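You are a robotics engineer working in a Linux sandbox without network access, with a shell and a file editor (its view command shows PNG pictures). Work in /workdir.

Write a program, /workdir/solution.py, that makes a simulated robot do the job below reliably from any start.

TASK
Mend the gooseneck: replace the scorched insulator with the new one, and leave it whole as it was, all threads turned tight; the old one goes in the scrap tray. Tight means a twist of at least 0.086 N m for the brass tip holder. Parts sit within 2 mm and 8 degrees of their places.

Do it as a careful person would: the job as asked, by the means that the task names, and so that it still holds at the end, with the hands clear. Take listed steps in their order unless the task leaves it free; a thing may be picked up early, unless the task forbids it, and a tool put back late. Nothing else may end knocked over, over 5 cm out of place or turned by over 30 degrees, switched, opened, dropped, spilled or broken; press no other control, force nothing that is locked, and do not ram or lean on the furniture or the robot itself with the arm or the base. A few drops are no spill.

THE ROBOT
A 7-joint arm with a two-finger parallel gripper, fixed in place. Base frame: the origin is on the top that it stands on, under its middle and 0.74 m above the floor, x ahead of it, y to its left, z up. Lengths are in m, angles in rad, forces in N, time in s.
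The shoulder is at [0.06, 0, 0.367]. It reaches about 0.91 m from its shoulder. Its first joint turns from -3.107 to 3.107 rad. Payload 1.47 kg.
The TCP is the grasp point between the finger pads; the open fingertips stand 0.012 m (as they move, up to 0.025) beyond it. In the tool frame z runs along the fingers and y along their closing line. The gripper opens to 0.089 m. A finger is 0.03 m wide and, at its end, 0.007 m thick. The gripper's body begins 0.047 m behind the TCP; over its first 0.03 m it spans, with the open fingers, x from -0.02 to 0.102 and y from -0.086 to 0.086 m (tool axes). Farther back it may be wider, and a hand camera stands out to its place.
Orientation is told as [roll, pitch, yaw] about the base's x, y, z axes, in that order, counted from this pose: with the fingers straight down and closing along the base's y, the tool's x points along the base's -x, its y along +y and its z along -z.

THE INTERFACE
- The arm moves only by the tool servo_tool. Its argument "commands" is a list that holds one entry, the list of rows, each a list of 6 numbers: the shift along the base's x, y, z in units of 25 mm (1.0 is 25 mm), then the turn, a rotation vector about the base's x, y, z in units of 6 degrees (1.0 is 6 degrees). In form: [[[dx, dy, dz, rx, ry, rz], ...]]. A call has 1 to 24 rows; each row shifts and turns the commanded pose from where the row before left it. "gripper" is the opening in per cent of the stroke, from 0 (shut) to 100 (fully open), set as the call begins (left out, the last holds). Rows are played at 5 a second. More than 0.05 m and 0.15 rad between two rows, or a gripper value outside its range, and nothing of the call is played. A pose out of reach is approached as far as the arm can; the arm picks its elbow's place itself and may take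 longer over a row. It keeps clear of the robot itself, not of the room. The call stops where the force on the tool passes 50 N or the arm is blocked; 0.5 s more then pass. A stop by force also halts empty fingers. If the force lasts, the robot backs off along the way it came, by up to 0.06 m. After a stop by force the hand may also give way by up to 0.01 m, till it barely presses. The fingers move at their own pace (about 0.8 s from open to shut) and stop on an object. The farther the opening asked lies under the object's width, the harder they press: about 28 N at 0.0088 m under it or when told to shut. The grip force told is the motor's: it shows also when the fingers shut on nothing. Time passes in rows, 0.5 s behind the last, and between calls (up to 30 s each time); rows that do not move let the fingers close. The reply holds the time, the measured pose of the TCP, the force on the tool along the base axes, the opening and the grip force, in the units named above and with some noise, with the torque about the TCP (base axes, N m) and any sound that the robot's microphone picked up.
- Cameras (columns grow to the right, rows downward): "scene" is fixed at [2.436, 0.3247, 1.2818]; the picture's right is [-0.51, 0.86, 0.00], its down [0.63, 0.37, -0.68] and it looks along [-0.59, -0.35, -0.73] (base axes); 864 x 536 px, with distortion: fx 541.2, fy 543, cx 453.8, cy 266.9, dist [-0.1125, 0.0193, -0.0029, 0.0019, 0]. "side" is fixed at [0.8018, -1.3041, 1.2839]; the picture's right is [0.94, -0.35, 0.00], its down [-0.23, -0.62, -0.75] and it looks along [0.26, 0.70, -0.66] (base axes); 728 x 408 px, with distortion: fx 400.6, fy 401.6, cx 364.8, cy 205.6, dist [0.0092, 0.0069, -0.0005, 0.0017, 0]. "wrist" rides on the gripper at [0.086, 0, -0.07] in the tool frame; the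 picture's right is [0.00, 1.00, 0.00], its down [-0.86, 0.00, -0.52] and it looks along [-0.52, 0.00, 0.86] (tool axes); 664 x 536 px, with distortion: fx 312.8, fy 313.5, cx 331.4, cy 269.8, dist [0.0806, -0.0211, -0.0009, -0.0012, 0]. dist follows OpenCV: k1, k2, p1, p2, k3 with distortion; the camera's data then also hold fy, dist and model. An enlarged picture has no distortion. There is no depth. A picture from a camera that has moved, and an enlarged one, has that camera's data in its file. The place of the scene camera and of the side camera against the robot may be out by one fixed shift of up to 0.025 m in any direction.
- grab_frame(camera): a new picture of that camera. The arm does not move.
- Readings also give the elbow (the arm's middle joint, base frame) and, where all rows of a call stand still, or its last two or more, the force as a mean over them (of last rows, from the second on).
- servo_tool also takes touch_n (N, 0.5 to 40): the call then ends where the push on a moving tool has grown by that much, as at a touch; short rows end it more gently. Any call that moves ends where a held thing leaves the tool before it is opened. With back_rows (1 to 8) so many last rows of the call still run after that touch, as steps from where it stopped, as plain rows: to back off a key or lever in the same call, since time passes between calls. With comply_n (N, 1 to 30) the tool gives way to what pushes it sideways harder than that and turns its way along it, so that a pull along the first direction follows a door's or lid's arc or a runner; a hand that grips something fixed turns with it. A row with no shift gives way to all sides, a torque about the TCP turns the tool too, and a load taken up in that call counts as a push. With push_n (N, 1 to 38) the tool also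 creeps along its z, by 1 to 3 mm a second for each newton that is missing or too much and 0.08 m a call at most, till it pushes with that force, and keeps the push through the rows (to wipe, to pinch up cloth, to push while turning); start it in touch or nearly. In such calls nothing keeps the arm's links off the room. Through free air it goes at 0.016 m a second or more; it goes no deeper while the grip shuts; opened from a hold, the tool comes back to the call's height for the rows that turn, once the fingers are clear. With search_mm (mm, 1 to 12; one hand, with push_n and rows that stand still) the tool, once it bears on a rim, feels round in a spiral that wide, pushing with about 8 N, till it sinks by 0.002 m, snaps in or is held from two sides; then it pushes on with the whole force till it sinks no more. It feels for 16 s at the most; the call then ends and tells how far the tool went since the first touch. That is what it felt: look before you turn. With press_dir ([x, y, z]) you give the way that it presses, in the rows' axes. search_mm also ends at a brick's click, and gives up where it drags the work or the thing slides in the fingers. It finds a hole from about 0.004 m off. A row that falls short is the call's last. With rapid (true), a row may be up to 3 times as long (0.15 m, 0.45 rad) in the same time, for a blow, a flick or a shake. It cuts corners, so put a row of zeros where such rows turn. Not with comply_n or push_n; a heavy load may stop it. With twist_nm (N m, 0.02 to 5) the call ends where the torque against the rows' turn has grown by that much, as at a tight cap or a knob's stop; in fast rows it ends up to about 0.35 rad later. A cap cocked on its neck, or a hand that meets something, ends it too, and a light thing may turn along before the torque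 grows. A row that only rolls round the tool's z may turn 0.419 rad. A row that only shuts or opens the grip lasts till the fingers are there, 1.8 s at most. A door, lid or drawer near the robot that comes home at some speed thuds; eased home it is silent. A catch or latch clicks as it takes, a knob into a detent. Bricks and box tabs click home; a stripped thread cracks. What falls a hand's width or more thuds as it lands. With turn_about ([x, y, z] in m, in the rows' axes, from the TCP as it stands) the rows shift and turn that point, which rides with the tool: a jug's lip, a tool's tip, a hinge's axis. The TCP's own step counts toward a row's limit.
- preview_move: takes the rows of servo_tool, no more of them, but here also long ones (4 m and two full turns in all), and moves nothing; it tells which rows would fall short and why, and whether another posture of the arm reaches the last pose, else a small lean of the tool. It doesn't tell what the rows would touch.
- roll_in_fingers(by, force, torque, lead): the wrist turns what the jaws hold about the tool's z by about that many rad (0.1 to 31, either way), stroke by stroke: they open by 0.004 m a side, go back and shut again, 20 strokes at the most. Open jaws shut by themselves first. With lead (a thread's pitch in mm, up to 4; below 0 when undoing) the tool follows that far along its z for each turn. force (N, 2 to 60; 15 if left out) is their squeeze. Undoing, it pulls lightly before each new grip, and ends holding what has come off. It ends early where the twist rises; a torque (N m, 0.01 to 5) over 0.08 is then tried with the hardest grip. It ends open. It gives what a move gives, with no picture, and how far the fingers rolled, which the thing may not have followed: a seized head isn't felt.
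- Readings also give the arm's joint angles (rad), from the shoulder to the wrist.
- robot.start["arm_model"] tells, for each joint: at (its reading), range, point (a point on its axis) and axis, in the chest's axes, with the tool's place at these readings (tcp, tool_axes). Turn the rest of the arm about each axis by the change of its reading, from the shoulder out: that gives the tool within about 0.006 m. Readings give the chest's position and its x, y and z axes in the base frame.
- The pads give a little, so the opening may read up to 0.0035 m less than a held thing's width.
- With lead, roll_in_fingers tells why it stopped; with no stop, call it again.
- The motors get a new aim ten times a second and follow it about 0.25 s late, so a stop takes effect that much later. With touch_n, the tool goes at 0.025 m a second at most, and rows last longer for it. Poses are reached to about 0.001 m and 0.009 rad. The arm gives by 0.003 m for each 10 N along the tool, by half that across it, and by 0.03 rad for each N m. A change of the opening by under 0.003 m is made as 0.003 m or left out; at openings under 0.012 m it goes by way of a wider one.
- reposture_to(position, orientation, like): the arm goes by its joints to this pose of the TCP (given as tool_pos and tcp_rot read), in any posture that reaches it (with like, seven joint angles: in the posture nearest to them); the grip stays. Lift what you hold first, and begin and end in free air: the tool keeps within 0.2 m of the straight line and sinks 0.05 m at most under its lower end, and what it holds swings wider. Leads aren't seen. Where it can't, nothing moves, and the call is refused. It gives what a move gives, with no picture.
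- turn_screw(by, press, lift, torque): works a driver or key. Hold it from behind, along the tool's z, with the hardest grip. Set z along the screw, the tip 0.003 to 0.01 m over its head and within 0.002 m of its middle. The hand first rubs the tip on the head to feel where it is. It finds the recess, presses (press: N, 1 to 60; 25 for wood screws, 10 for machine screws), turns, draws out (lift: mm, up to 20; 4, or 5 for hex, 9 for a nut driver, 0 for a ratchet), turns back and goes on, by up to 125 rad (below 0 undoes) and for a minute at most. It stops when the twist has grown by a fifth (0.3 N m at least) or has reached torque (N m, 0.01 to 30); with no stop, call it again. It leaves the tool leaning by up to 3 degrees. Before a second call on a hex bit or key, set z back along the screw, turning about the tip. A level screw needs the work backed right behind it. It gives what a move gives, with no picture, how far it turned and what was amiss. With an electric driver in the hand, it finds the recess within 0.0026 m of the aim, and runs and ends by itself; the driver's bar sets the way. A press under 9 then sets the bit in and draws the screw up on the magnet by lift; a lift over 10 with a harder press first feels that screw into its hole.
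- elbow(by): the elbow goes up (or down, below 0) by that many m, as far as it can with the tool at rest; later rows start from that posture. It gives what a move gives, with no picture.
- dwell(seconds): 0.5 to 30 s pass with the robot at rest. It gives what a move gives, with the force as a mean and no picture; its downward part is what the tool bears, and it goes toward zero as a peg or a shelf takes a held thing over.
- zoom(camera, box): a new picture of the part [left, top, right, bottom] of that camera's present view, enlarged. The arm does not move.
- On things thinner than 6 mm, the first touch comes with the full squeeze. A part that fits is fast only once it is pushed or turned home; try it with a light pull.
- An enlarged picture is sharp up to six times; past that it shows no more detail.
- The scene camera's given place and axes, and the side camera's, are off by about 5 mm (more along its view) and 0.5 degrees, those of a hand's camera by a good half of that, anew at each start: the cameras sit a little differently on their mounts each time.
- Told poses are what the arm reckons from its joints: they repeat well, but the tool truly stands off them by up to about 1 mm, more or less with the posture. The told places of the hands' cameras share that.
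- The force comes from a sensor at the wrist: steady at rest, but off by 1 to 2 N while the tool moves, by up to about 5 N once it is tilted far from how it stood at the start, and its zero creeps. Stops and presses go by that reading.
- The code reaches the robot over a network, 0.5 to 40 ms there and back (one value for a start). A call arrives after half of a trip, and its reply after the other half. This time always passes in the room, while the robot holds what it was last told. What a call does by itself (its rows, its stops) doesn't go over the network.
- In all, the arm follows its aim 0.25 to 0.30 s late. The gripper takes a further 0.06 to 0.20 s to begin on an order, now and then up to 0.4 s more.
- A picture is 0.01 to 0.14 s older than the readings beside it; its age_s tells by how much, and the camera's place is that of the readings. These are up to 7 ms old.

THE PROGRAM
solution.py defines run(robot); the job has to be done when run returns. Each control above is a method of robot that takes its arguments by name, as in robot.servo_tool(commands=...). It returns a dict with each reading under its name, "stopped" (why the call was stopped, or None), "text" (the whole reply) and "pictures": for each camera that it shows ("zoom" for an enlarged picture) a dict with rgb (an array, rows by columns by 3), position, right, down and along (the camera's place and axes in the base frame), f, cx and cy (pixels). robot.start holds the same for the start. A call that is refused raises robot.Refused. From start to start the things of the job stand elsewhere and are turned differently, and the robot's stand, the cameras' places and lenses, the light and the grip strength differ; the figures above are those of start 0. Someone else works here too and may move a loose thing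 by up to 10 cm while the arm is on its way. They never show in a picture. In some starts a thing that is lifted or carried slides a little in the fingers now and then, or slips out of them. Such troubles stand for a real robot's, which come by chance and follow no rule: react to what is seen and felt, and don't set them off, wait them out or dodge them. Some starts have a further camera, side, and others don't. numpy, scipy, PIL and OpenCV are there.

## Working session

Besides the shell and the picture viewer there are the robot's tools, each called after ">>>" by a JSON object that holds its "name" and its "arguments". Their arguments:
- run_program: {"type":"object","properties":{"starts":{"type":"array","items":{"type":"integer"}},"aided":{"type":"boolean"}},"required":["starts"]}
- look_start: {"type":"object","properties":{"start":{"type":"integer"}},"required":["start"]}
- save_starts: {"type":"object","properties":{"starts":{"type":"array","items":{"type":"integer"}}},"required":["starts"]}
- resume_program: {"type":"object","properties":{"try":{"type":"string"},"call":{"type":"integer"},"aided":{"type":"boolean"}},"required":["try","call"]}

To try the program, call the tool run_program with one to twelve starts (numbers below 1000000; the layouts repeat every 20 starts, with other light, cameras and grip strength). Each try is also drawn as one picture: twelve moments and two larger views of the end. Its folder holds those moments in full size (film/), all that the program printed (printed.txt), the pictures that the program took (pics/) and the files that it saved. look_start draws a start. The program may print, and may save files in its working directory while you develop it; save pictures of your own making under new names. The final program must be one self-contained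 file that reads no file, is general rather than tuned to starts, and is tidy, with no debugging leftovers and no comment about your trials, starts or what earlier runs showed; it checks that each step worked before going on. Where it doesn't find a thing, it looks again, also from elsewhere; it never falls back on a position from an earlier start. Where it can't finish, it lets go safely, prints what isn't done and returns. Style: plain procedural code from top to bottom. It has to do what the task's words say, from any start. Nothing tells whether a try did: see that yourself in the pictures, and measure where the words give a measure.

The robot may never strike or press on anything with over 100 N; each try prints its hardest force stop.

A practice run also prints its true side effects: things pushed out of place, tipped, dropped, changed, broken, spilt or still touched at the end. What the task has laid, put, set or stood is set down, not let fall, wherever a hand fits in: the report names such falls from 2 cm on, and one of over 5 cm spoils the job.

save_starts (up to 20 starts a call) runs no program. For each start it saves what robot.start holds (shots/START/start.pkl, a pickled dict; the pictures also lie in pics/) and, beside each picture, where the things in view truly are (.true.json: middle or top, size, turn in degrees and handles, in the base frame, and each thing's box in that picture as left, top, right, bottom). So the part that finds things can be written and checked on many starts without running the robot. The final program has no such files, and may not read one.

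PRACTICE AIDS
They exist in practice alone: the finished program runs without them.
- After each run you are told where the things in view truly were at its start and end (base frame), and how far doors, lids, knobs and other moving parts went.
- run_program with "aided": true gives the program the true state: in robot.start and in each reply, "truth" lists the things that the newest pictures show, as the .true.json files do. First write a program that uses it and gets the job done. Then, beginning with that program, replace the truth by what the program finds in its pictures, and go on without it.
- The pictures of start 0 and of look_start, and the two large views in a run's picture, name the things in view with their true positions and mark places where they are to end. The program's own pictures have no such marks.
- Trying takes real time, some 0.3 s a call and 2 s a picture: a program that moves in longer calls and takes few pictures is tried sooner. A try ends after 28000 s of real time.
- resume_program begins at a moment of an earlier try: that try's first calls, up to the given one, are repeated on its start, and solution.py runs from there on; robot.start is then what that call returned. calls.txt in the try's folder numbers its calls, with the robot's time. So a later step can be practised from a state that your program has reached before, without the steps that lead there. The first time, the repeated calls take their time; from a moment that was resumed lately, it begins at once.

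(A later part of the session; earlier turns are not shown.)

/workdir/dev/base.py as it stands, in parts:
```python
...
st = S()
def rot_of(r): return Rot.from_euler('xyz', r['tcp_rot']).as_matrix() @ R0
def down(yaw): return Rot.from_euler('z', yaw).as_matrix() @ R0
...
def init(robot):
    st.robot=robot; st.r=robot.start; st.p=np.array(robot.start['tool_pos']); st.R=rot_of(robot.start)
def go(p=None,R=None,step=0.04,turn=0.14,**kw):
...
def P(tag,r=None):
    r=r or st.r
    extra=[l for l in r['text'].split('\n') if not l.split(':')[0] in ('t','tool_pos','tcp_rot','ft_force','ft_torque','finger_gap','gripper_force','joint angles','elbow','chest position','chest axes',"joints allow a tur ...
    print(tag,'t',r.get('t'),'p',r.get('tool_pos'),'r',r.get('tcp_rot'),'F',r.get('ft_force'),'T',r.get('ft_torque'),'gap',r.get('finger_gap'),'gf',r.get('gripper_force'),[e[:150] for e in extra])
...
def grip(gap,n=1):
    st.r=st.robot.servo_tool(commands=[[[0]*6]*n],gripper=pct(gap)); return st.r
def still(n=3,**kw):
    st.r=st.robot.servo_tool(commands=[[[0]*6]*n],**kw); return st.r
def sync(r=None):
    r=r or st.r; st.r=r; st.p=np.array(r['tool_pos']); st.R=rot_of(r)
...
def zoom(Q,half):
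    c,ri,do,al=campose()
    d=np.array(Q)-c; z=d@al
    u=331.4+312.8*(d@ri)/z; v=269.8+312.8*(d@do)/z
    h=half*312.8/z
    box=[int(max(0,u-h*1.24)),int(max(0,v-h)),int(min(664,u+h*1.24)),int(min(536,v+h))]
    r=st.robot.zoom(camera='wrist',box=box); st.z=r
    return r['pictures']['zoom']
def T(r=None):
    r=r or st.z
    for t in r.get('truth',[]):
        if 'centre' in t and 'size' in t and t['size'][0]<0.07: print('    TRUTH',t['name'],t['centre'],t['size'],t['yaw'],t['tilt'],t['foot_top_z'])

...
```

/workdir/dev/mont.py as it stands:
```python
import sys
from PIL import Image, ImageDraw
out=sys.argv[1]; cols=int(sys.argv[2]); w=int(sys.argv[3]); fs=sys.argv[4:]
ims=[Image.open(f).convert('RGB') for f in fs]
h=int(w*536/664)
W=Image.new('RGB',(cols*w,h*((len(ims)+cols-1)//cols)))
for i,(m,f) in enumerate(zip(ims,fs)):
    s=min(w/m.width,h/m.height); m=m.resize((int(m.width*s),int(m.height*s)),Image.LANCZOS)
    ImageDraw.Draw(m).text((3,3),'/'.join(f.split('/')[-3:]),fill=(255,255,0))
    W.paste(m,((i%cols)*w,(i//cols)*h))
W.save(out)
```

```bash
cd /workdir; D=$(ls -d runs/* | tail -1); echo $D; head -c 3000 $D/printed.txt; python3 dev/mont.py pics/m.png 4 500 $(ls $D/pics/*zoom.png | tail -7)
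```

```text
runs/006_start1
up t 64.9 p [0.2303, 0.4704, 0.2307] r [0.002, 0.0, -1.571] F [0.1, -0.2, -0.9] T [0.03, 0.0, 0.0] gap 0.0264 gf 27.8 []
    TRUTH new insulator [0.273, 0.331, 0.007] [0.027, 0.026, 0.014] -73.0 0 [0.0, 0.014]
    TRUTH gas diffuser [0.23, 0.47, 0.136] [0.019, 0.018, 0.016] -130.0 0 [0.128, 0.144]
    TRUTH brass tip holder [0.23, 0.47, 0.142] [0.017, 0.02, 0.056] -130.0 0 [0.114, 0.17]
    TRUTH copper gas shroud [0.23, 0.471, 0.221] [0.027, 0.027, 0.068] -130.0 0 [0.187, 0.255]
    TRUTH scorched insulator [0.23, 0.47, 0.107] [0.027, 0.026, 0.014] -130.0 0 [0.1, 0.114]
down t 70.7 p [0.1101, 0.571, 0.0439] r [0.0, 0.0, -1.571] F [-0.1, -0.9, 0.4] T [0.05, -0.02, 0.0] gap 0.0264 gf 28.0 ["stopped in row 6: the force on the tool changed by as much as was asked; the commanded pose now lies on the row's line, as far along as the tool got"]
open t 71.9 p [0.1101, 0.57, 0.0437] r [0.0, 0.002, -1.571] F [0.0, -0.3, 0.2] T [0.05, -0.01, 0.0] gap 0.0499 gf 0.1 ['mean force: [0.04, -0.46, 0.31]']
    TRUTH new insulator [0.273, 0.331, 0.007] [0.027, 0.026, 0.014] -73.0 0 [0.0, 0.014]
    TRUTH brass tip holder [0.23, 0.47, 0.142] [0.017, 0.02, 0.056] -130.0 0 [0.114, 0.17]
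    TRUTH copper gas shroud [0.11, 0.57, 0.034] [0.027, 0.027, 0.068] -130.0 0 [0.0, 0.068]
    TRUTH scorched insulator [0.23, 0.47, 0.107] [0.027, 0.026, 0.014] -130.0 0 [0.1, 0.114]
    TRUTH new insulator [0.273, 0.331, 0.007] [0.027, 0.026, 0.014] -73.0 0 [0.0, 0.014]
    TRUTH gas diffuser [0.23, 0.47, 0.136] [0.019, 0.018, 0.016] -130.0 0 [0.128, 0.144]
    TRUTH brass tip holder [0.23, 0.47, 0.142] [0.017, 0.02, 0.056] -130.0 0 [0.114, 0.17]
    TRUTH copper gas shroud [0.11, 0.57, 0.034] [0.027, 0.027, 0.068] -130.0 0 [0.0, 0.068]
    TRUTH scorched insulator [0.23, 0.47, 0.107] [0.027, 0.026, 0.014] -130.0 0 [0.1, 0.114]
   fine [-0.2  0.6  0.3] -> [-0.2  0.7  0.1]
   fine [-0.2  0.7  0.1] -> [ 0.5 -0.9 -0.9]
   fine [ 0.5 -0.9 -0.9] -> [-0.3  0.7  0.3]
   fine [-0.3  0.7  0.3] -> [-0.4 -0.5 -0.1]
   fine [-0.4 -0.5 -0.1] -> [1.  0.4 0.3]
    TRUTH new insulator [0.273, 0.331, 0.007] [0.027, 0.026, 0.014] -73.0 0 [0.0, 0.014]
    TRUTH gas diffuser [0.23, 0.47, 0.136] [0.019, 0.018, 0.016] -130.0 0 [0.128, 0.144]
    TRUTH brass tip holder [0.23, 0.47, 0.142] [0.017, 0.02, 0.056] -130.0 0 [0.114, 0.17]
    TRUTH copper gas shroud [0.11, 0.57, 0.034] [0.027, 0.027, 0.068] -130.0 0 [0.0, 0.068]
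    TRUTH scorched insulator [0.23, 0.47, 0.107] [0.027, 0.026, 0.014] -130.0 0 [0.1, 0.114]
    TRUTH new insulator [0.273, 0.331, 0.007] [0.027, 0.026, 0.014] -73.0 0 [0.0, 0.014]
    TRUTH gas diffuser [0.23, 0.47, 0.136] [0.019, 0.018, 0.016] -130.0 0 [0.128, 0.144]
    TRUTH brass tip holder [0.23, 0.47, 0.142] [0.017, 0.02, 0.056] -130.0 0 [0.114, 0.17]
    TRUTH copper gas shroud [0.11, 0.57, 0.034] [0.027, 0.027, 0.068] -130.0 0 [0.0, 0.068]
    TRUTH scorched insulator [0.23, 0.47, 0.107] [0.027, 0.026, 0.014] -130.0 0 [0.1, 0.114]
   fine [0.8 0.  0.5] -> [-0.4  0.2  0.5]
   fi
```

View /workdir/pics/m.png

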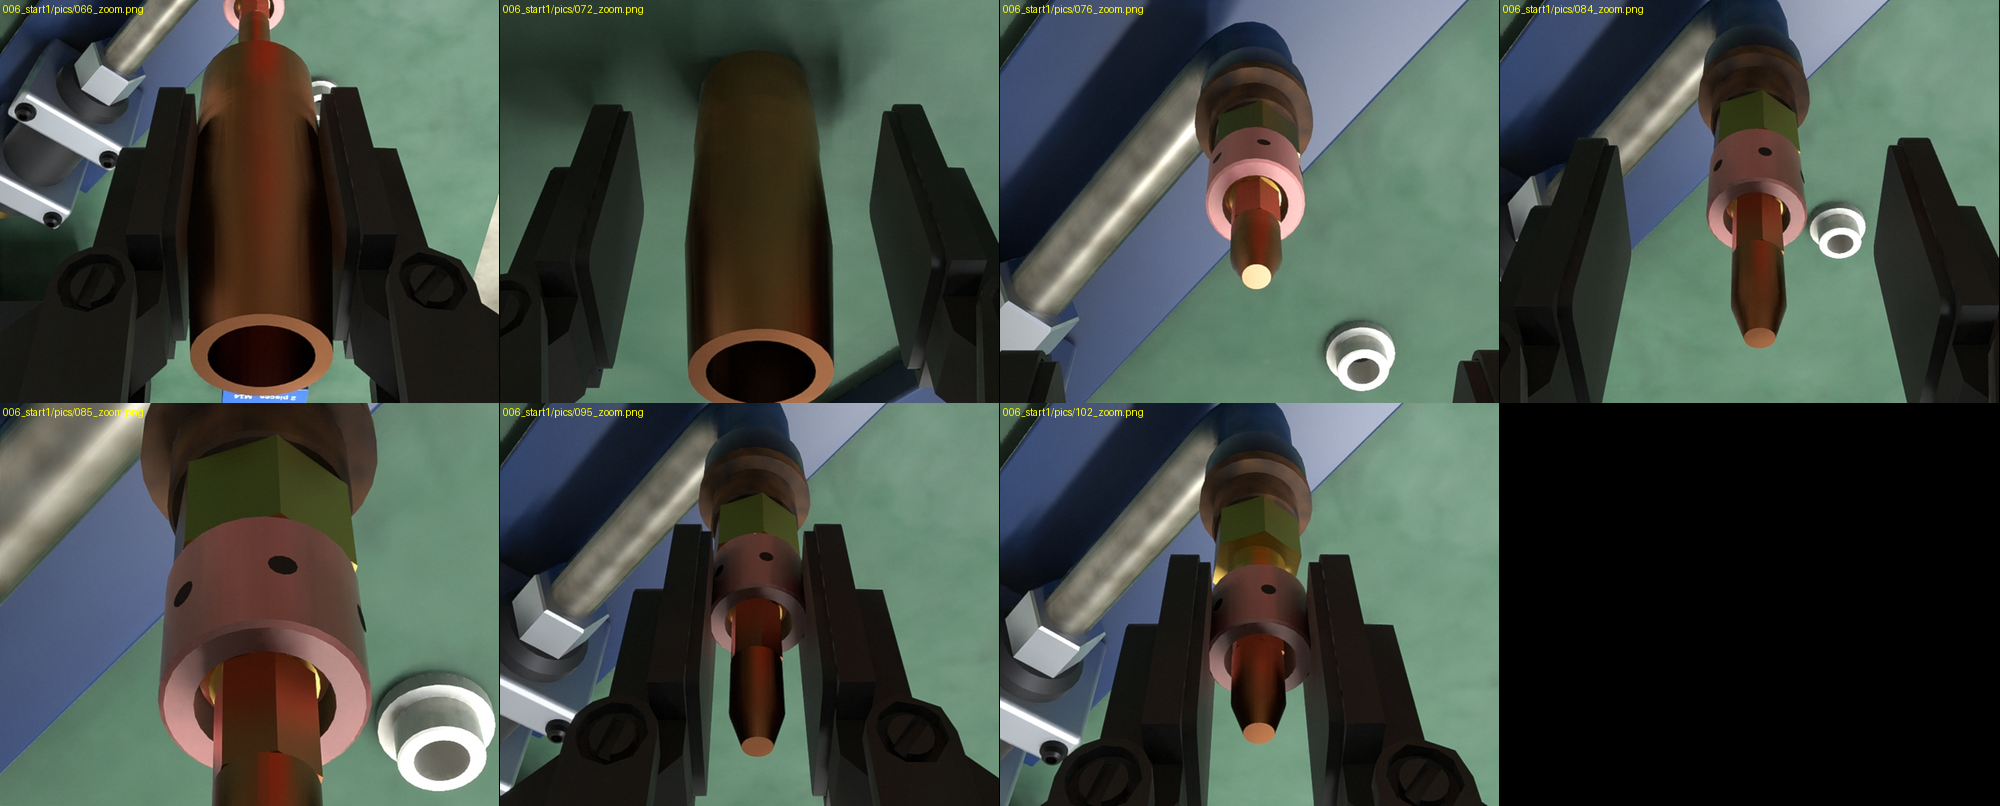

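```bash
cd /workdir; tail -3 runs/006_start1/calls.txt; python3 - <<'EOF'
s=open('dev/base.py').read()
s=s.replace("def T(r=None):","def T(key='',r=None):").replace("t['size'][0]<0.07:","t['size'][0]<0.07 and key in t['name']:")
open('dev/base.py','w').write(s)
EOF
cat dev/base.py > solution.py; cat >> solution.py <<'EOF'
def run(robot):
    init(robot)
    N=np.array([0.23,0.47,0])
    Y=-np.pi/2
    go(N+[0,0,0.21],R=down(Y),step=0.01); P('up')
    A=N+[-0.12,0.03,0]
    go(A+[0,0,0.21],step=0.03); go(A+[0,0,0.036],step=0.03)
    go(A+[0,0,0.02],step=0.002,touch_n=2); P('down')
    grip(0.04); P('open')
    zoom(A+[0,0,0.01],0.03); T('diff')
    go(A+[0,0,0.21])
    Y=np.radians(-130+90-60)
    go(N+[0,0,0.21],R=down(Y))
    zoom(N+[0,0,0.135],0.03); T('hold')
    go(N+[0,0,0.142],step=0.02)
    zoom(N+[0,0,0.135],0.035)
    grip(0.0); still(); P('grip')
    for i in range(8):
        go(R=Rot.from_euler('z',0.03).as_matrix()@st.R); P('turn')
    zoom(N+[0,0,0.135],0.035); T('hold')
    for i in range(6):
        go(R=Rot.from_euler('z',0.3).as_matrix()@st.R); P('turn')
    zoom(N+[0,0,0.135],0.035); T('hold')
EOF
```

```text
83 91.7 s servo_tool
84 92.6 s servo_tool
85 92.6 s zoom
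```

>>> {"name": "resume_program", "arguments": {"try": "006_start1", "call": 84, "aided": true}}

```text
start 1: the program ran to its end; ended at 120 s after 29 calls; force stops 0; side effects: ts holder is still touched; picture: runs/007_start1/film.png
truly, at the start (base frame, m): new insulator middle [0.273, 0.331, 0.007], turned -73.0 degrees; brass tip holder middle [0.23, 0.47, 0.142], turned -130.0 degrees; copper gas shroud middle [0.23, 0.47, 0.138], turned -130.0 degrees; scorched insulator middle [0.23, 0.47, 0.107], turned -130.0 degrees; scrap tray top [0.27, 0.63, 0.004], turned 90.0 degrees; leaflet middle [-0.126, 0.442, 0.133], turned 89.0 degrees; torch gooseneck middle [0.166, 0.393, 0.061], turned -130.0 degrees
truly, at the end (base frame, m): new insulator middle [0.273, 0.331, 0.007], turned -73.0 degrees; gas diffuser middle [0.11, 0.501, 0.008], turned -129.0 degrees; brass tip holder middle [0.23, 0.47, 0.142], turned -13.0 degrees; copper gas shroud middle [0.11, 0.57, 0.034], turned -130.0 degrees; scorched insulator middle [0.23, 0.47, 0.107], turned -130.0 degrees; scrap tray top [0.27, 0.63, 0.004], turned 90.0 degrees; torch gooseneck middle [0.166, 0.393, 0.061], turned -130.0 degrees; scrap tray middle [0.27, 0.63, 0.015], turned 90.0 degrees; leaflet middle [-0.126, 0.442, 0.133], turned 89.0 degrees
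en t 100.5 p [0.1095, 0.5005, 0.0283] r [-0.003, 0.002, -1.571] F [0.1, -0.4, 0.4] T [0.07, 0.0, 0.0] gap 0.0404 gf 0.1 ['mean force: [0.12, -0.41, 0.5]']
    TRUTH gas diffuser [0.11, 0.501, 0.008] [0.019, 0.018, 0.016] -129.0 0 [0.0, 0.016]
    TRUTH brass tip holder [0.23, 0.47, 0.142] [0.017, 0.02, 0.056] -130.0 0 [0.114, 0.17]
grip t 107.2 p [0.2299, 0.4701, 0.1422] r [-0.003, -0.002, -1.742] F [-1.2, 0.5, 1.8] T [0.06, -0.01, 0.01] gap 0.0168 gf 27.8 ['mean force: [-0.97, 0.3, 1.77]']
turn t 108.0 p [0.2299, 0.4701, 0.1422] r [-0.004, -0.002, -1.717] F [-2.1, 0.8, 1.0] T [0.07, 0.01, -0.06] gap 0.0168 gf 27.8 []
turn t 108.8 p [0.2299, 0.4701, 0.1422] r [-0.004, -0.002, -1.689] F [-2.2, 0.5, 1.0] T [0.08, -0.01, -0.04] gap 0.0168 gf 27.9 []
turn t 109.5 p [0.2299, 0.4701, 0.1422] r [-0.004, -0.002, -1.655] F [-2.1, 0.5, 1.0] T [0.06, 0.01, -0.03] gap 0.0168 gf 27.9 []
turn t 110.3 p [0.2299, 0.4701, 0.1422] r [-0.003, -0.002, -1.628] F [-2.8, 0.7, 1.1] T [0.06, -0.02, -0.03] gap 0.0168 gf 27.5 []
turn t 111.0 p [0.2299, 0.4701, 0.1423] r [-0.003, -0.002, -1.595] F [-2.2, 0.7, 0.7] T [0.02, 0.0, -0.03] gap 0.0168 gf 28.0 []
turn t 111.8 p [0.2299, 0.4701, 0.1423] r [-0.003, -0.002, -1.569] F [-0.9, 0.3, 0.6] T [0.04, 0.01, -0.02] gap 0.0168 gf 28.1 []
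turn t 112.6 p [0.2299, 0.4701, 0.1423] r [-0.003, -0.002, -1.538] F [-0.9, 0.0, 0.4] T [0.06, -0.01, -0.01] gap 0.0168 gf 27.8 []
turn t 113.3 p [0.2299, 0.4701, 0.1423] r [-0.004, -0.002, -1.508] F [-0.7, -0.1, 0.3] T [0.06, -0.01, -0.01] gap 0.0168 gf 28.0 []
    TRUTH brass tip holder [0.23, 0.47, 0.142] [0.017, 0.02, 0.056] -116.0 0 [0.114, 0.17]
turn t 114.5 p [0.23, 0.4702, 0.1423] r [-0.003, -0.001, -1.208] F [0.0, -0.2, 0.5] T [0.02, 0.0, -0.01] gap 0.0168 gf 27.7 []
turn t 115.7 p [0.2301, 0.4703, 0.1424] r [-0.004, -0.004, -0.904] F [0.2, -0.6, 0.6] T [0.05, -0.04, 0.0] gap 0.0168 gf 28.0 []
turn t 116.8 p [0.2301, 0.4703, 0.1424] r [-0.003, -0.003, -0.604] F [-0.1, -1.5, 2.8] T [0.04, 0.01, -0.02] gap 0.0168 gf 28.3 []
turn t 118.0 p [0.2301, 0.4704, 0.1425] r [-0.003, -0.003, -0.307] F [-0.7, -1.1, 3.0] T [0.03, -0.02, -0.02] gap 0.0168 gf 27.9 []
turn t 119.2 p [0.2301, 0.4705, 0.1426] r [-0.003, -0.005, -0.002] F [-0.4, -1.2, 3.6] T [0.04, -0.02, -0.02] gap 0.0168 gf 28.0 []
turn t 120.3 p [0.23, 0.4706, 0.1426] r [-0.004, -0.005, 0.295] F [-0.3, -1.3, 3.0] T [0.04, 0.01, -0.01] gap 0.0168 gf 28.1 []
    TRUTH brass tip holder [0.23, 0.47, 0.142] [0.017, 0.02, 0.056] -13.0 0 [0.114, 0.17]
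```

```bash
cd /workdir; D=$(ls -d runs/* | tail -1); echo $D; head -c 1500 $D/printed.txt; tail -2 $D/calls.txt; python3 dev/mont.py pics/m.png 3 500 $(ls $D/pics/*zoom.png | tail -5)
```

```text
runs/007_start1
up t 94.2 p [0.2295, 0.4704, 0.2111] r [0.002, 0.002, -1.571] F [-0.2, -0.4, 0.2] T [0.06, -0.05, 0.0] gap 0.0184 gf 27.8 []
down t 99.3 p [0.1095, 0.5006, 0.0284] r [-0.003, 0.002, -1.571] F [0.0, -0.4, 0.8] T [0.07, 0.02, 0.01] gap 0.0184 gf 27.8 ["stopped in row 6: the force on the tool changed by as much as was asked; the commanded pose now lies on the row's line, as far along as the tool got"]
open t 100.5 p [0.1095, 0.5005, 0.0283] r [-0.003, 0.002, -1.571] F [0.1, -0.4, 0.4] T [0.07, 0.0, 0.0] gap 0.0404 gf 0.1 ['mean force: [0.12, -0.41, 0.5]']
    TRUTH gas diffuser [0.11, 0.501, 0.008] [0.019, 0.018, 0.016] -129.0 0 [0.0, 0.016]
    TRUTH brass tip holder [0.23, 0.47, 0.142] [0.017, 0.02, 0.056] -130.0 0 [0.114, 0.17]
grip t 107.2 p [0.2299, 0.4701, 0.1422] r [-0.003, -0.002, -1.742] F [-1.2, 0.5, 1.8] T [0.06, -0.01, 0.01] gap 0.0168 gf 27.8 ['mean force: [-0.97, 0.3, 1.77]']
turn t 108.0 p [0.2299, 0.4701, 0.1422] r [-0.004, -0.002, -1.717] F [-2.1, 0.8, 1.0] T [0.07, 0.01, -0.06] gap 0.0168 gf 27.8 []
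turn t 108.8 p [0.2299, 0.4701, 0.1422] r [-0.004, -0.002, -1.689] F [-2.2, 0.5, 1.0] T [0.08, -0.01, -0.04] gap 0.0168 gf 27.9 []
turn t 109.5 p [0.2299, 0.4701, 0.1422] r [-0.004, -0.002, -1.655] F [-2.1, 0.5, 1.0] T [0.06, 0.01, -0.03] gap 0.0168 gf 27.9 []
turn t 110.3 p [0.2299, 0.4701, 0.1422] r [-0.003, -0.002, -1.628] F [-2.8, 0.7, 1.1] T [0.06, -0.02, -0.03] gap 0.0168 gf 27.5 []
turn t 111.0 p [0.2299, 0.4701, 0.1423] r [-0.003, -0.002, -1.595] F [-2.2, 0.112 120.3 s servo_tool
113 120.3 s zoom
```

View /workdir/pics/m.png

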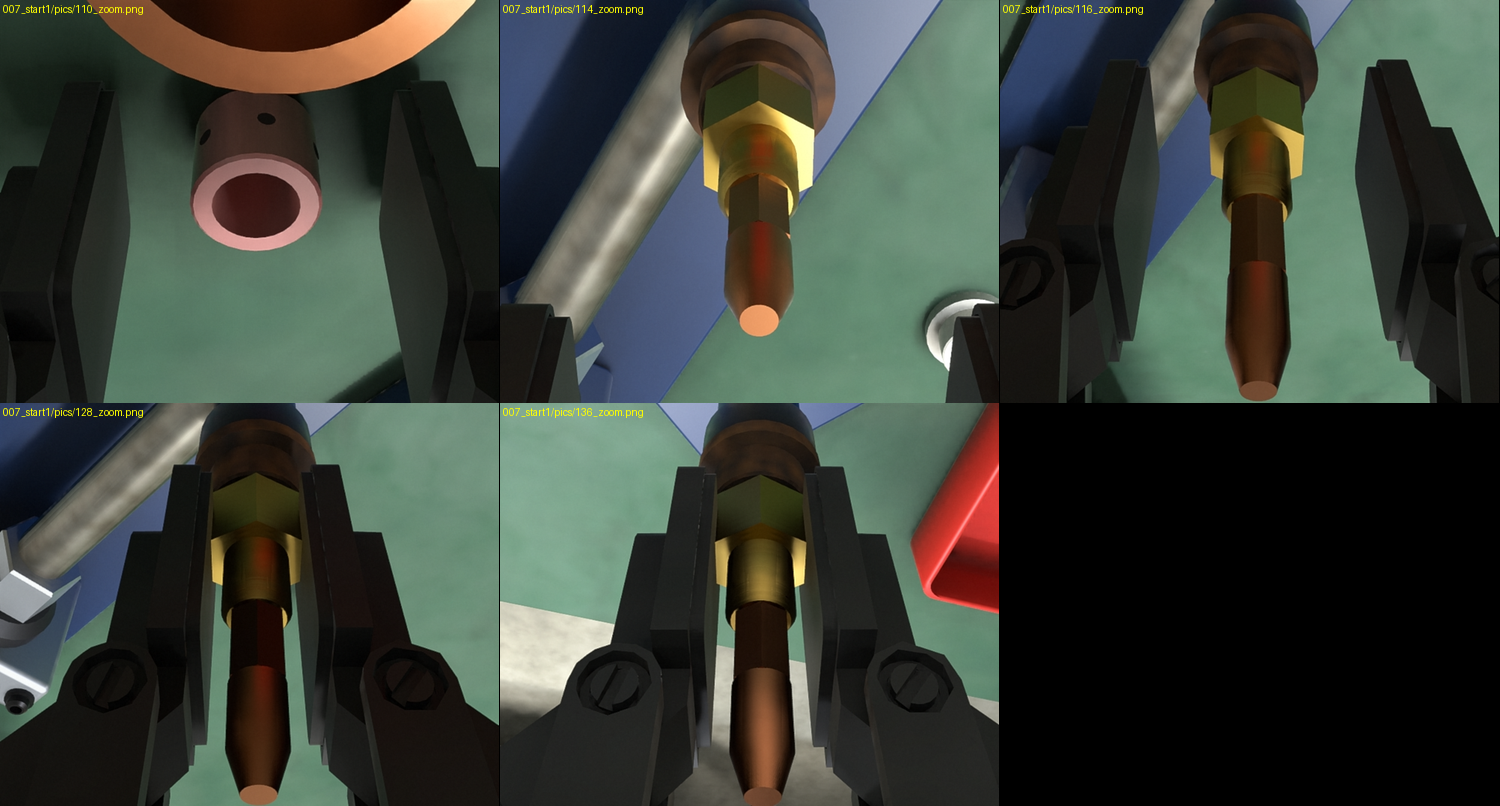

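```bash
cd /workdir; cat dev/base.py > solution.py; cat >> solution.py <<'EOF'
def run(robot):
    init(robot)
    N=np.array([0.23,0.47,0])
    for i in range(3):
        r=robot.roll_in_fingers(by=-31,lead=-1.25,force=20); sync(r); P('roll'); print({k:v for k,v in r.items() if k not in ('text','truth')})
        zoom(N+[0,0,0.135],0.035); T('hold')
        if r['finger_gap']<0.0205 and r['gripper_force']>5: break
    go(st.p+[0,0,0.004],step=0.001); P('pull')
    zoom(N+[0,0,0.135],0.035); T('hold')
EOF
```

```text
(no output)
```

>>> {"name": "resume_program", "arguments": {"try": "007_start1", "call": 112, "aided": true}}

```text
start 1: the program ran to its end; ended at 223 s after 6 calls; force stops 0; side effects: ts holder is still touched; picture: runs/008_start1/film.png
truly, at the start (base frame, m): new insulator middle [0.273, 0.331, 0.007], turned -73.0 degrees; brass tip holder middle [0.23, 0.47, 0.142], turned -130.0 degrees; copper gas shroud middle [0.23, 0.47, 0.138], turned -130.0 degrees; scorched insulator middle [0.23, 0.47, 0.107], turned -130.0 degrees; scrap tray top [0.27, 0.63, 0.004], turned 90.0 degrees; leaflet middle [-0.126, 0.442, 0.133], turned 89.0 degrees; torch gooseneck middle [0.166, 0.393, 0.061], turned -130.0 degrees
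truly, at the end (base frame, m): new insulator middle [0.273, 0.331, 0.007], turned -73.0 degrees; gas diffuser middle [0.11, 0.501, 0.008], turned -129.0 degrees; brass tip holder middle [0.229, 0.47, 0.156], turned -123.0 degrees; copper gas shroud middle [0.11, 0.57, 0.034], turned -130.0 degrees; scorched insulator middle [0.23, 0.47, 0.107], turned -130.0 degrees; scrap tray top [0.27, 0.63, 0.004], turned 90.0 degrees; torch gooseneck middle [0.166, 0.393, 0.061], turned -130.0 degrees; scrap tray middle [0.27, 0.63, 0.015], turned 90.0 degrees; leaflet middle [-0.126, 0.442, 0.133], turned 89.0 degrees
roll t 191.6 p [0.2295, 0.4701, 0.1458] r [0.0, -0.012, 1.522] F [0.3, 0.0, 0.7] T [0.01, 0.03, -0.01] gap 0.0264 gf 0.1 ['mean force: [0.38, -0.12, 0.64]', 'fingers rolled: -16.93', 'strokes: 6']
{'stopped': None, 't': 191.6, 'tool_pos': [0.2295, 0.4701, 0.1458], 'tcp_rot': [0.0, -0.012, 1.522], 'ft_force': [0.3, 0.0, 0.7], 'mean force': [0.38, -0.12, 0.64], 'ft_torque': [0.01, 0.03, -0.01], 'finger_gap': 0.0264, 'gripper_force': 0.1, 'joint angles': [0.283, 0.649, 0.995, 2.086, -0.768, 0.813, -2.916], 'elbow': [0.24, 0.0981, 0.5831], 'chest position': [-0.0, -0.0001, 0.3668], 'chest axes': [[1.0, 0.0, 0.0], [0.0, 1.0, 0.0], [0.0, 0.0, 1.0]], 'fingers rolled': -16.93, 'strokes': 6, 'pictures': {}}
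    TRUTH brass tip holder [0.23, 0.47, 0.146] [0.017, 0.02, 0.056] -123.0 0 [0.118, 0.174]
roll t 221.6 p [0.2292, 0.4709, 0.152] r [0.002, -0.009, 1.522] F [0.3, -0.1, 0.0] T [0.02, 0.04, -0.02] gap 0.0168 gf 27.4 ['fingers rolled: -6.283', 'strokes: 3', 'stopped: it has come off its thread and is still held']
{'stopped': 'it has come off its thread and is still held', 't': 221.6, 'tool_pos': [0.2292, 0.4709, 0.152], 'tcp_rot': [0.002, -0.009, 1.522], 'ft_force': [0.3, -0.1, 0.0], 'ft_torque': [0.02, 0.04, -0.02], 'finger_gap': 0.0168, 'gripper_force': 27.4, 'joint angles': [0.251, 0.667, 1.038, 2.077, -0.782, 0.846, -2.908], 'elbow': [0.244, 0.0939, 0.5809], 'chest position': [-0.0, -0.0001, 0.3668], 'chest axes': [[1.0, 0.0, 0.0], [0.0, 1.0, 0.0], [0.0, 0.0, 1.0]], 'fingers rolled': -6.283, 'strokes': 3, 'pictures': {}}
    TRUTH brass tip holder [0.23, 0.47, 0.152] [0.017, 0.02, 0.056] -123.0 0 [0.124, 0.18]
pull t 223.2 p [0.2291, 0.4705, 0.156] r [0.002, -0.009, 1.522] F [0.2, -0.4, 0.1] T [0.06, 0.03, -0.02] gap 0.0168 gf 28.3 []
    TRUTH brass tip holder [0.229, 0.47, 0.156] [0.017, 0.02, 0.056] -123.0 0 [0.128, 0.184]
```

```bash
cd /workdir; tail -2 runs/008_start1/calls.txt; cat dev/base.py > solution.py; cat >> solution.py <<'EOF'
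def run(robot):
    init(robot)
    N=np.array([0.23,0.47,0])
    go(N+[0,0,0.17],step=0.005); 
    zoom(N+[0,0,0.125],0.025)
    go(N+[0,0,0.2],step=0.02); 
    Y=np.radians(-100)
    go(N+[0,0,0.2],R=down(Y)); P('up')
    A=N+[-0.17,-0.03,0]
    go(A+[0,0,0.2],step=0.03); go(A+[0,0,0.036],step=0.03)
    go(A+[0,0,0.02],step=0.002,touch_n=2); P('down')
    grip(0.04); P('open')
    zoom(A+[0,0,0.02],0.04); T('hold')
    go(A+[0,0,0.2])
    go(N+[0,0,0.2],R=down(Y))
    zoom(N+[0,0,0.115],0.02)
    go(N+[0,0,0.1305],step=0.02)
    zoom(N+[0,0,0.112],0.02)
    grip(0.0); still(); P('grip')
    for i in range(4):
        go(st.p+[0,0,0.002],step=0.002); P('pull')
    go(N+[0,0,0.16],step=0.005); 
    zoom(N+[0,0,0.125],0.025); T('scor')
    A=np.array([0.27,0.63,0])
    go(A+[0,0,0.16],step=0.03); go(A+[0,0,0.042],step=0.03)
    go(A+[0,0,0.02],step=0.002,touch_n=2); P('down')
    grip(0.04); P('open')
    zoom(A+[0,0,0.01],0.04); T('scor')
    go(A+[0,0,0.2]); go(N+[0,0,0.2]);
    zoom(N+[0,0,0.115],0.02)
    go(N+[0,0,0.14])
    zoom(N+[0,0,0.112],0.018)
    go(N+[0,-0.04,0.125],step=0.02)
    zoom(N+[0,0,0.112],0.018)
    go(N+[0,-0.04,0.2])
EOF
```

```text
117 223.2 s servo_tool
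118 223.2 s zoom
```

>>> {"name": "resume_program", "arguments": {"try": "008_start1", "call": 117, "aided": true}}

```text
start 1: the program ran to its end; ended at 276 s after 39 calls; force stops 0; side effects: none; picture: runs/009_start1/film.png
truly, at the start (base frame, m): new insulator middle [0.273, 0.331, 0.007], turned -73.0 degrees; brass tip holder middle [0.23, 0.47, 0.142], turned -130.0 degrees; copper gas shroud middle [0.23, 0.47, 0.138], turned -130.0 degrees; scorched insulator middle [0.23, 0.47, 0.107], turned -130.0 degrees; scrap tray top [0.27, 0.63, 0.004], turned 90.0 degrees; leaflet middle [-0.126, 0.442, 0.133], turned 89.0 degrees; torch gooseneck middle [0.166, 0.393, 0.061], turned -130.0 degrees
truly, at the end (base frame, m): new insulator middle [0.273, 0.331, 0.007], turned -73.0 degrees; gas diffuser middle [0.11, 0.501, 0.008], turned -129.0 degrees; brass tip holder middle [0.06, 0.44, 0.028], turned -98.0 degrees; copper gas shroud middle [0.11, 0.57, 0.034], turned -130.0 degrees; scorched insulator middle [0.234, 0.466, 0.107], turned -170.0 degrees; scrap tray top [0.27, 0.63, 0.004], turned 90.0 degrees; torch gooseneck middle [0.168, 0.391, 0.061], turned -131.0 degrees; scrap tray middle [0.27, 0.63, 0.015], turned 90.0 degrees; leaflet middle [-0.126, 0.442, 0.133], turned 89.0 degrees
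up t 226.8 p [0.2313, 0.4696, 0.1998] r [-0.002, -0.007, 1.961] F [0.2, -0.3, -0.1] T [0.05, 0.02, -0.02] gap 0.0168 gf 27.9 ['out of reach, approached as far as the arm can: row 4 (row 4: joint 7 at its end (1 is at the shoulder); short by 0.001 m and 0.105 rad)']
down t 232.0 p [0.0592, 0.4402, 0.0279] r [0.002, -0.007, 1.964] F [0.0, -0.1, 0.8] T [0.05, 0.01, -0.02] gap 0.0168 gf 28.0 ["stopped in row 6: the force on the tool changed by as much as was asked; the commanded pose now lies on the row's line, as far along as the tool got"]
open t 233.2 p [0.0592, 0.4402, 0.0278] r [0.002, -0.007, 1.964] F [0.1, -0.2, 0.5] T [0.04, 0.01, -0.02] gap 0.0404 gf 0.1 ['mean force: [0.14, -0.23, 0.59]']
    TRUTH brass tip holder [0.06, 0.44, 0.028] [0.017, 0.02, 0.056] -98.0 0 [0.0, 0.056]
grip t 239.4 p [0.0871, 0.4444, 0.1981] r [0.0, -0.007, 2.321] F [0.2, -0.3, 0.4] T [0.05, 0.03, -0.01] gap 0.0 gf 20.3 ['mean force: [0.19, -0.26, 0.39]']
pull t 240.4 p [0.087, 0.4443, 0.2003] r [0.0, -0.007, 2.321] F [0.0, -0.2, 0.3] T [0.03, 0.0, -0.03] gap 0.0 gf 20.4 []
pull t 241.4 p [0.087, 0.4441, 0.2023] r [0.0, -0.007, 2.321] F [0.0, -0.1, 0.4] T [0.01, -0.01, -0.03] gap 0.0 gf 20.4 []
pull t 242.3 p [0.087, 0.4441, 0.2045] r [0.0, -0.007, 2.321] F [0.0, -0.3, 0.5] T [0.04, 0.0, -0.03] gap 0.0 gf 20.4 []
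pull t 243.3 p [0.0869, 0.444, 0.2066] r [0.0, -0.007, 2.321] F [0.0, -0.2, 0.4] T [0.04, 0.0, -0.03] gap 0.0 gf 20.6 []
    TRUTH scorched insulator [0.23, 0.47, 0.107] [0.027, 0.026, 0.014] -130.0 0 [0.1, 0.114]
down t 269.7 p [0.2071, 0.4892, 0.1029] r [0.054, 0.072, 1.974] F [-0.4, 0.6, 0.2] T [0.03, 0.03, -0.03] gap 0.0 gf 20.9 ["stopped in row 9: the force on the tool changed by as much as was asked; the commanded pose now lies on the row's line, as far along as the tool got"]
open t 271.2 p [0.2067, 0.4888, 0.1039] r [0.054, 0.066, 1.976] F [-1.6, 2.5, 1.5] T [0.19, 0.06, 0.04] gap 0.0396 gf 0.1 ['mean force: [-3.08, 1.64, 0.14]']
    TRUTH scorched insulator [0.233, 0.468, 0.107] [0.027, 0.026, 0.014] -132.0 0 [0.1, 0.114]
```

```bash
cd /workdir; D=$(ls -d runs/* | tail -1); echo $D; tail -2 $D/calls.txt; python3 dev/mont.py pics/m.png 3 600 $(ls $D/pics/*zoom.png | tail -9)
```

```text
runs/009_start1
155 275.2 s zoom
156 276.2 s servo_tool
```

View /workdir/pics/m.png

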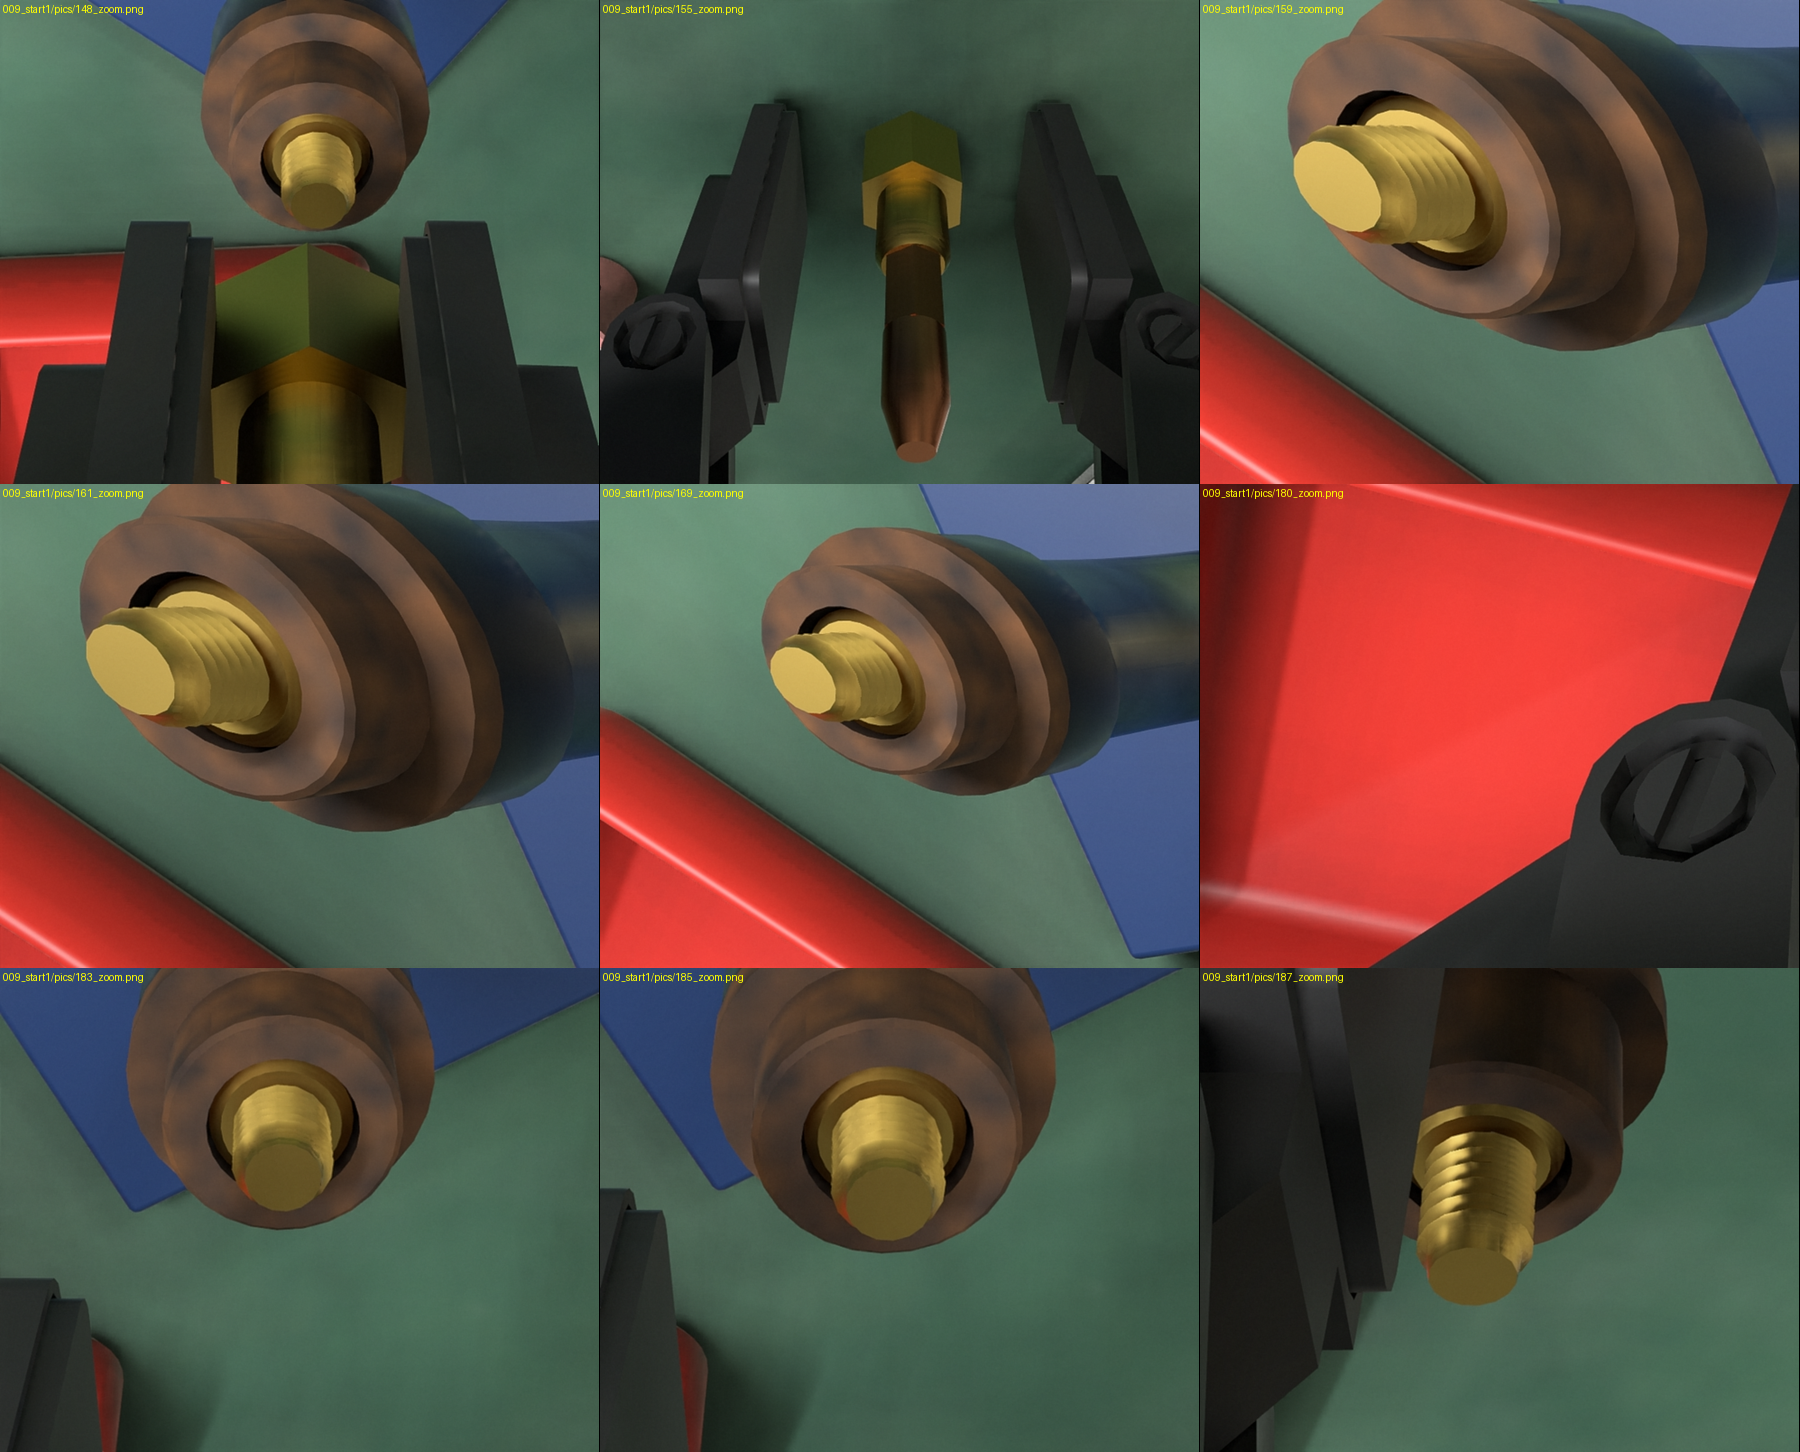

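```bash
cd /workdir; python3 - <<'EOF'
s=open('dev/base.py').read()
s+='''
def wrap(a): return (a+np.pi)%(2*np.pi)-np.pi
def az(p): return np.arctan2(p[1],p[0]-0.06)
def yaw_of(R): return np.arctan2(-R[0,1],R[1,1])
def mv(p=None,yaw=None,step=0.04,turn=0.14,**kw):
    p=st.p if p is None else np.array(p,float)
    y0=yaw_of(st.R)
    if yaw is None: dy=0
    else:
        q=st.r['joint angles'][6]+wrap(az(p)-az(st.p))
        dy=q-wrap(q-(yaw-y0))
    lean=Rot.from_matrix(down(y0)@st.R.T).as_rotvec()
    d=p-st.p
    if np.linalg.norm(d)<1e-9 and np.linalg.norm(lean)<1e-9: turn=max(turn,0.4) if turn==0.14 else turn
    n=max(1,int(np.ceil(max(np.linalg.norm(d)/step,abs(dy)/turn))))
    rows=[list(d/n/0.025)+[0,0,dy/n/np.radians(6)] for i in range(n)]
    if np.linalg.norm(lean)>1e-9: rows.insert(0,[0,0,0]+list(lean/np.radians(6)))
    while rows:
        r=st.robot.servo_tool(commands=[rows[:24]],**kw); st.r=r; rows=rows[24:]
        if 'out of reach' in r['text']: raise RuntimeError(r['text'])
        if r['stopped']:
            st.p=np.array(r['tool_pos']); st.R=rot_of(r); return r
    st.p=p; st.R=down(y0+dy)
    return r
'''
open('dev/base.py','w').write(s)
EOF
cat dev/base.py > solution.py; cat >> solution.py <<'EOF'
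def run(robot):
    init(robot)
    N=np.array([0.23,0.47,0])
    mv(N+[0,0,0.17],step=0.005); 
    mv(N+[0,0,0.2],step=0.02); 
    Y=np.radians(-100)
    mv(yaw=Y); P('up'); print(st.r['joint angles'])
    A=N+[-0.17,-0.03,0]
    mv(A+[0,0,0.2],step=0.03); mv(A+[0,0,0.036],step=0.03)
    mv(A+[0,0,0.02],step=0.002,touch_n=2); P('down')
    grip(0.04); P('open')
    zoom(A+[0,0,0.02],0.04); T('hold')
    mv(A+[0,0,0.2])
    mv(N+[0,0,0.2],Y)
    zoom(N+[0,0,0.115],0.02)
    mv(N+[0,0,0.1305],step=0.02)
    zoom(N+[0,0,0.112],0.02)
    grip(0.0); still(); P('grip')
    for i in range(4):
        mv(st.p+[0,0,0.002],step=0.002); P('pull')
    mv(N+[0,0,0.16],step=0.005); 
    zoom(N+[0,0,0.125],0.025); T('scor')
    A=np.array([0.27,0.63,0])
    mv(A+[0,0,0.16],step=0.03); mv(A+[0,0,0.042],step=0.03)
    mv(A+[0,0,0.02],step=0.002,touch_n=2); P('down')
    grip(0.04); P('open')
    zoom(A+[0,0,0.01],0.04); T('scor')
    mv(A+[0,0,0.2]); mv(N+[0,0,0.2]);
    zoom(N+[0,0,0.115],0.02)
    mv(N+[0,0,0.14])
    zoom(N+[0,0,0.112],0.018)
    mv(N+[0,0,0.2])
    A=np.array([0.273,0.331,0])
    mv(A+[0,0,0.2],np.radians(170)); mv(A+[0,0,0.0305]); grip(0); P('new')
    zoom(A+[0,0,0.01],0.025); T('new')
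    mv(A+[0,0,0.17]); mv(N+[0,0,0.17],Y); mv(N+[0,0,0.158])
    zoom(N+[0,0,0.125],0.025); T('new')
EOF
```

```text
(no output)
```

>>> {"name": "resume_program", "arguments": {"try": "008_start1", "call": 117, "aided": true}}

```text
start 1: the program ran to its end; ended at 271 s after 40 calls; force stops 0; side effects: ts new is still touched; picture: runs/010_start1/film.png
truly, at the start (base frame, m): new insulator middle [0.273, 0.331, 0.007], turned -73.0 degrees; brass tip holder middle [0.23, 0.47, 0.142], turned -130.0 degrees; copper gas shroud middle [0.23, 0.47, 0.138], turned -130.0 degrees; scorched insulator middle [0.23, 0.47, 0.107], turned -130.0 degrees; scrap tray top [0.27, 0.63, 0.004], turned 90.0 degrees; leaflet middle [-0.126, 0.442, 0.133], turned 89.0 degrees; torch gooseneck middle [0.166, 0.393, 0.061], turned -130.0 degrees
truly, at the end (base frame, m): new insulator middle [0.23, 0.468, 0.136], turned 17.0 degrees; gas diffuser middle [0.11, 0.501, 0.008], turned -129.0 degrees; brass tip holder middle [0.061, 0.44, 0.028], turned 50.0 degrees; copper gas shroud middle [0.11, 0.57, 0.034], turned -130.0 degrees; scorched insulator middle [0.271, 0.63, 0.011], turned -130.0 degrees; scrap tray top [0.27, 0.63, 0.004], turned 90.0 degrees; torch gooseneck middle [0.166, 0.393, 0.061], turned -130.0 degrees; scrap tray middle [0.27, 0.63, 0.015], turned 90.0 degrees; leaflet middle [-0.126, 0.442, 0.133], turned 89.0 degrees
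truly, parts that move: brown mailer right inner wall turns from 90 (shut) to 0 (open) degrees: 0 at the start, 0 to 0 on the way, 0 at the end; brown mailer right wall top turns from 90 (shut) to 0 (open) degrees: 0 at the start, 0 to 0 on the way, 0 at the end
up t 227.8 p [0.2299, 0.4699, 0.2002] r [0.003, 0.0, -1.74] F [0.1, -0.6, 0.0] T [0.08, 0.01, -0.03] gap 0.0168 gf 27.5 []
[0.667, 0.316, 0.585, 2.089, -0.246, 0.799, 0.0]
down t 233.1 p [0.0605, 0.4406, 0.0281] r [0.002, 0.0, -1.74] F [0.2, -0.3, 0.8] T [0.06, 0.04, -0.02] gap 0.0168 gf 28.0 ["stopped in row 6: the force on the tool changed by as much as was asked; the commanded pose now lies on the row's line, as far along as the tool got"]
open t 234.3 p [0.0605, 0.4405, 0.028] r [0.002, 0.0, -1.74] F [0.3, -0.3, 0.5] T [0.06, 0.03, -0.02] gap 0.0404 gf 0.1 ['mean force: [0.29, -0.28, 0.52]']
    TRUTH brass tip holder [0.061, 0.44, 0.028] [0.017, 0.02, 0.056] 50.0 0 [0.0, 0.056]
grip t 241.4 p [0.23, 0.4695, 0.1305] r [0.0, 0.0, -1.749] F [-1.5, 0.0, 0.4] T [0.01, 0.05, -0.02] gap 0.0196 gf 27.8 ['mean force: [-1.4, 0.05, 0.46]']
pull t 242.4 p [0.2298, 0.4695, 0.1325] r [0.002, 0.0, -1.749] F [-0.8, -0.2, 0.1] T [0.03, 0.02, -0.02] gap 0.0196 gf 27.7 []
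pull t 243.4 p [0.2299, 0.4694, 0.1345] r [0.002, 0.0, -1.749] F [-0.2, -0.3, 0.1] T [0.03, 0.03, -0.02] gap 0.0196 gf 28.1 []
pull t 244.3 p [0.2296, 0.4697, 0.1367] r [0.002, 0.0, -1.749] F [0.0, -0.3, 0.1] T [0.03, 0.03, -0.02] gap 0.0196 gf 28.3 []
pull t 245.3 p [0.23, 0.4695, 0.1389] r [0.002, 0.0, -1.749] F [0.2, -0.2, 0.3] T [0.04, 0.02, -0.02] gap 0.0196 gf 28.4 []
    TRUTH scorched insulator [0.231, 0.471, 0.137] [0.027, 0.026, 0.014] -130.0 0 [0.13, 0.144]
down t 251.9 p [0.2707, 0.6309, 0.0348] r [0.002, 0.0, -1.749] F [0.3, -0.3, 0.7] T [0.02, 0.04, -0.03] gap 0.0196 gf 28.4 ["stopped in row 6: the force on the tool changed by as much as was asked; the commanded pose now lies on the row's line, as far along as the tool got"]
open t 253.5 p [0.2704, 0.6298, 0.0347] r [0.002, 0.0, -1.749] F [0.2, -0.3, 0.3] T [0.05, 0.03, -0.02] gap 0.0396 gf 0.1 ['mean force: [0.14, -0.21, 0.53]']
    TRUTH scorched insulator [0.271, 0.63, 0.011] [0.027, 0.026, 0.014] -130.0 0 [0.004, 0.018]
new t 266.3 p [0.2733, 0.3298, 0.0305] r [0.0, -0.003, 2.969] F [0.1, -0.3, 0.4] T [0.04, 0.0, -0.02] gap 0.0196 gf 27.7 ['mean force: [0.03, -0.29, 0.43]']
    TRUTH new insulator [0.273, 0.33, 0.007] [0.027, 0.026, 0.014] -73.0 0 [0.0, 0.014]
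    TRUTH new insulator [0.23, 0.468, 0.136] [0.027, 0.026, 0.014] 17.0 0 [0.129, 0.143]
```

```bash
cd /workdir; D=$(ls -d runs/* | tail -1); echo $D; tail -2 $D/calls.txt; python3 dev/mont.py pics/m.png 3 600 $(ls $D/pics/*zoom.png | tail -9)
```

```text
runs/010_start1
156 271.4 s servo_tool
157 271.4 s zoom
```

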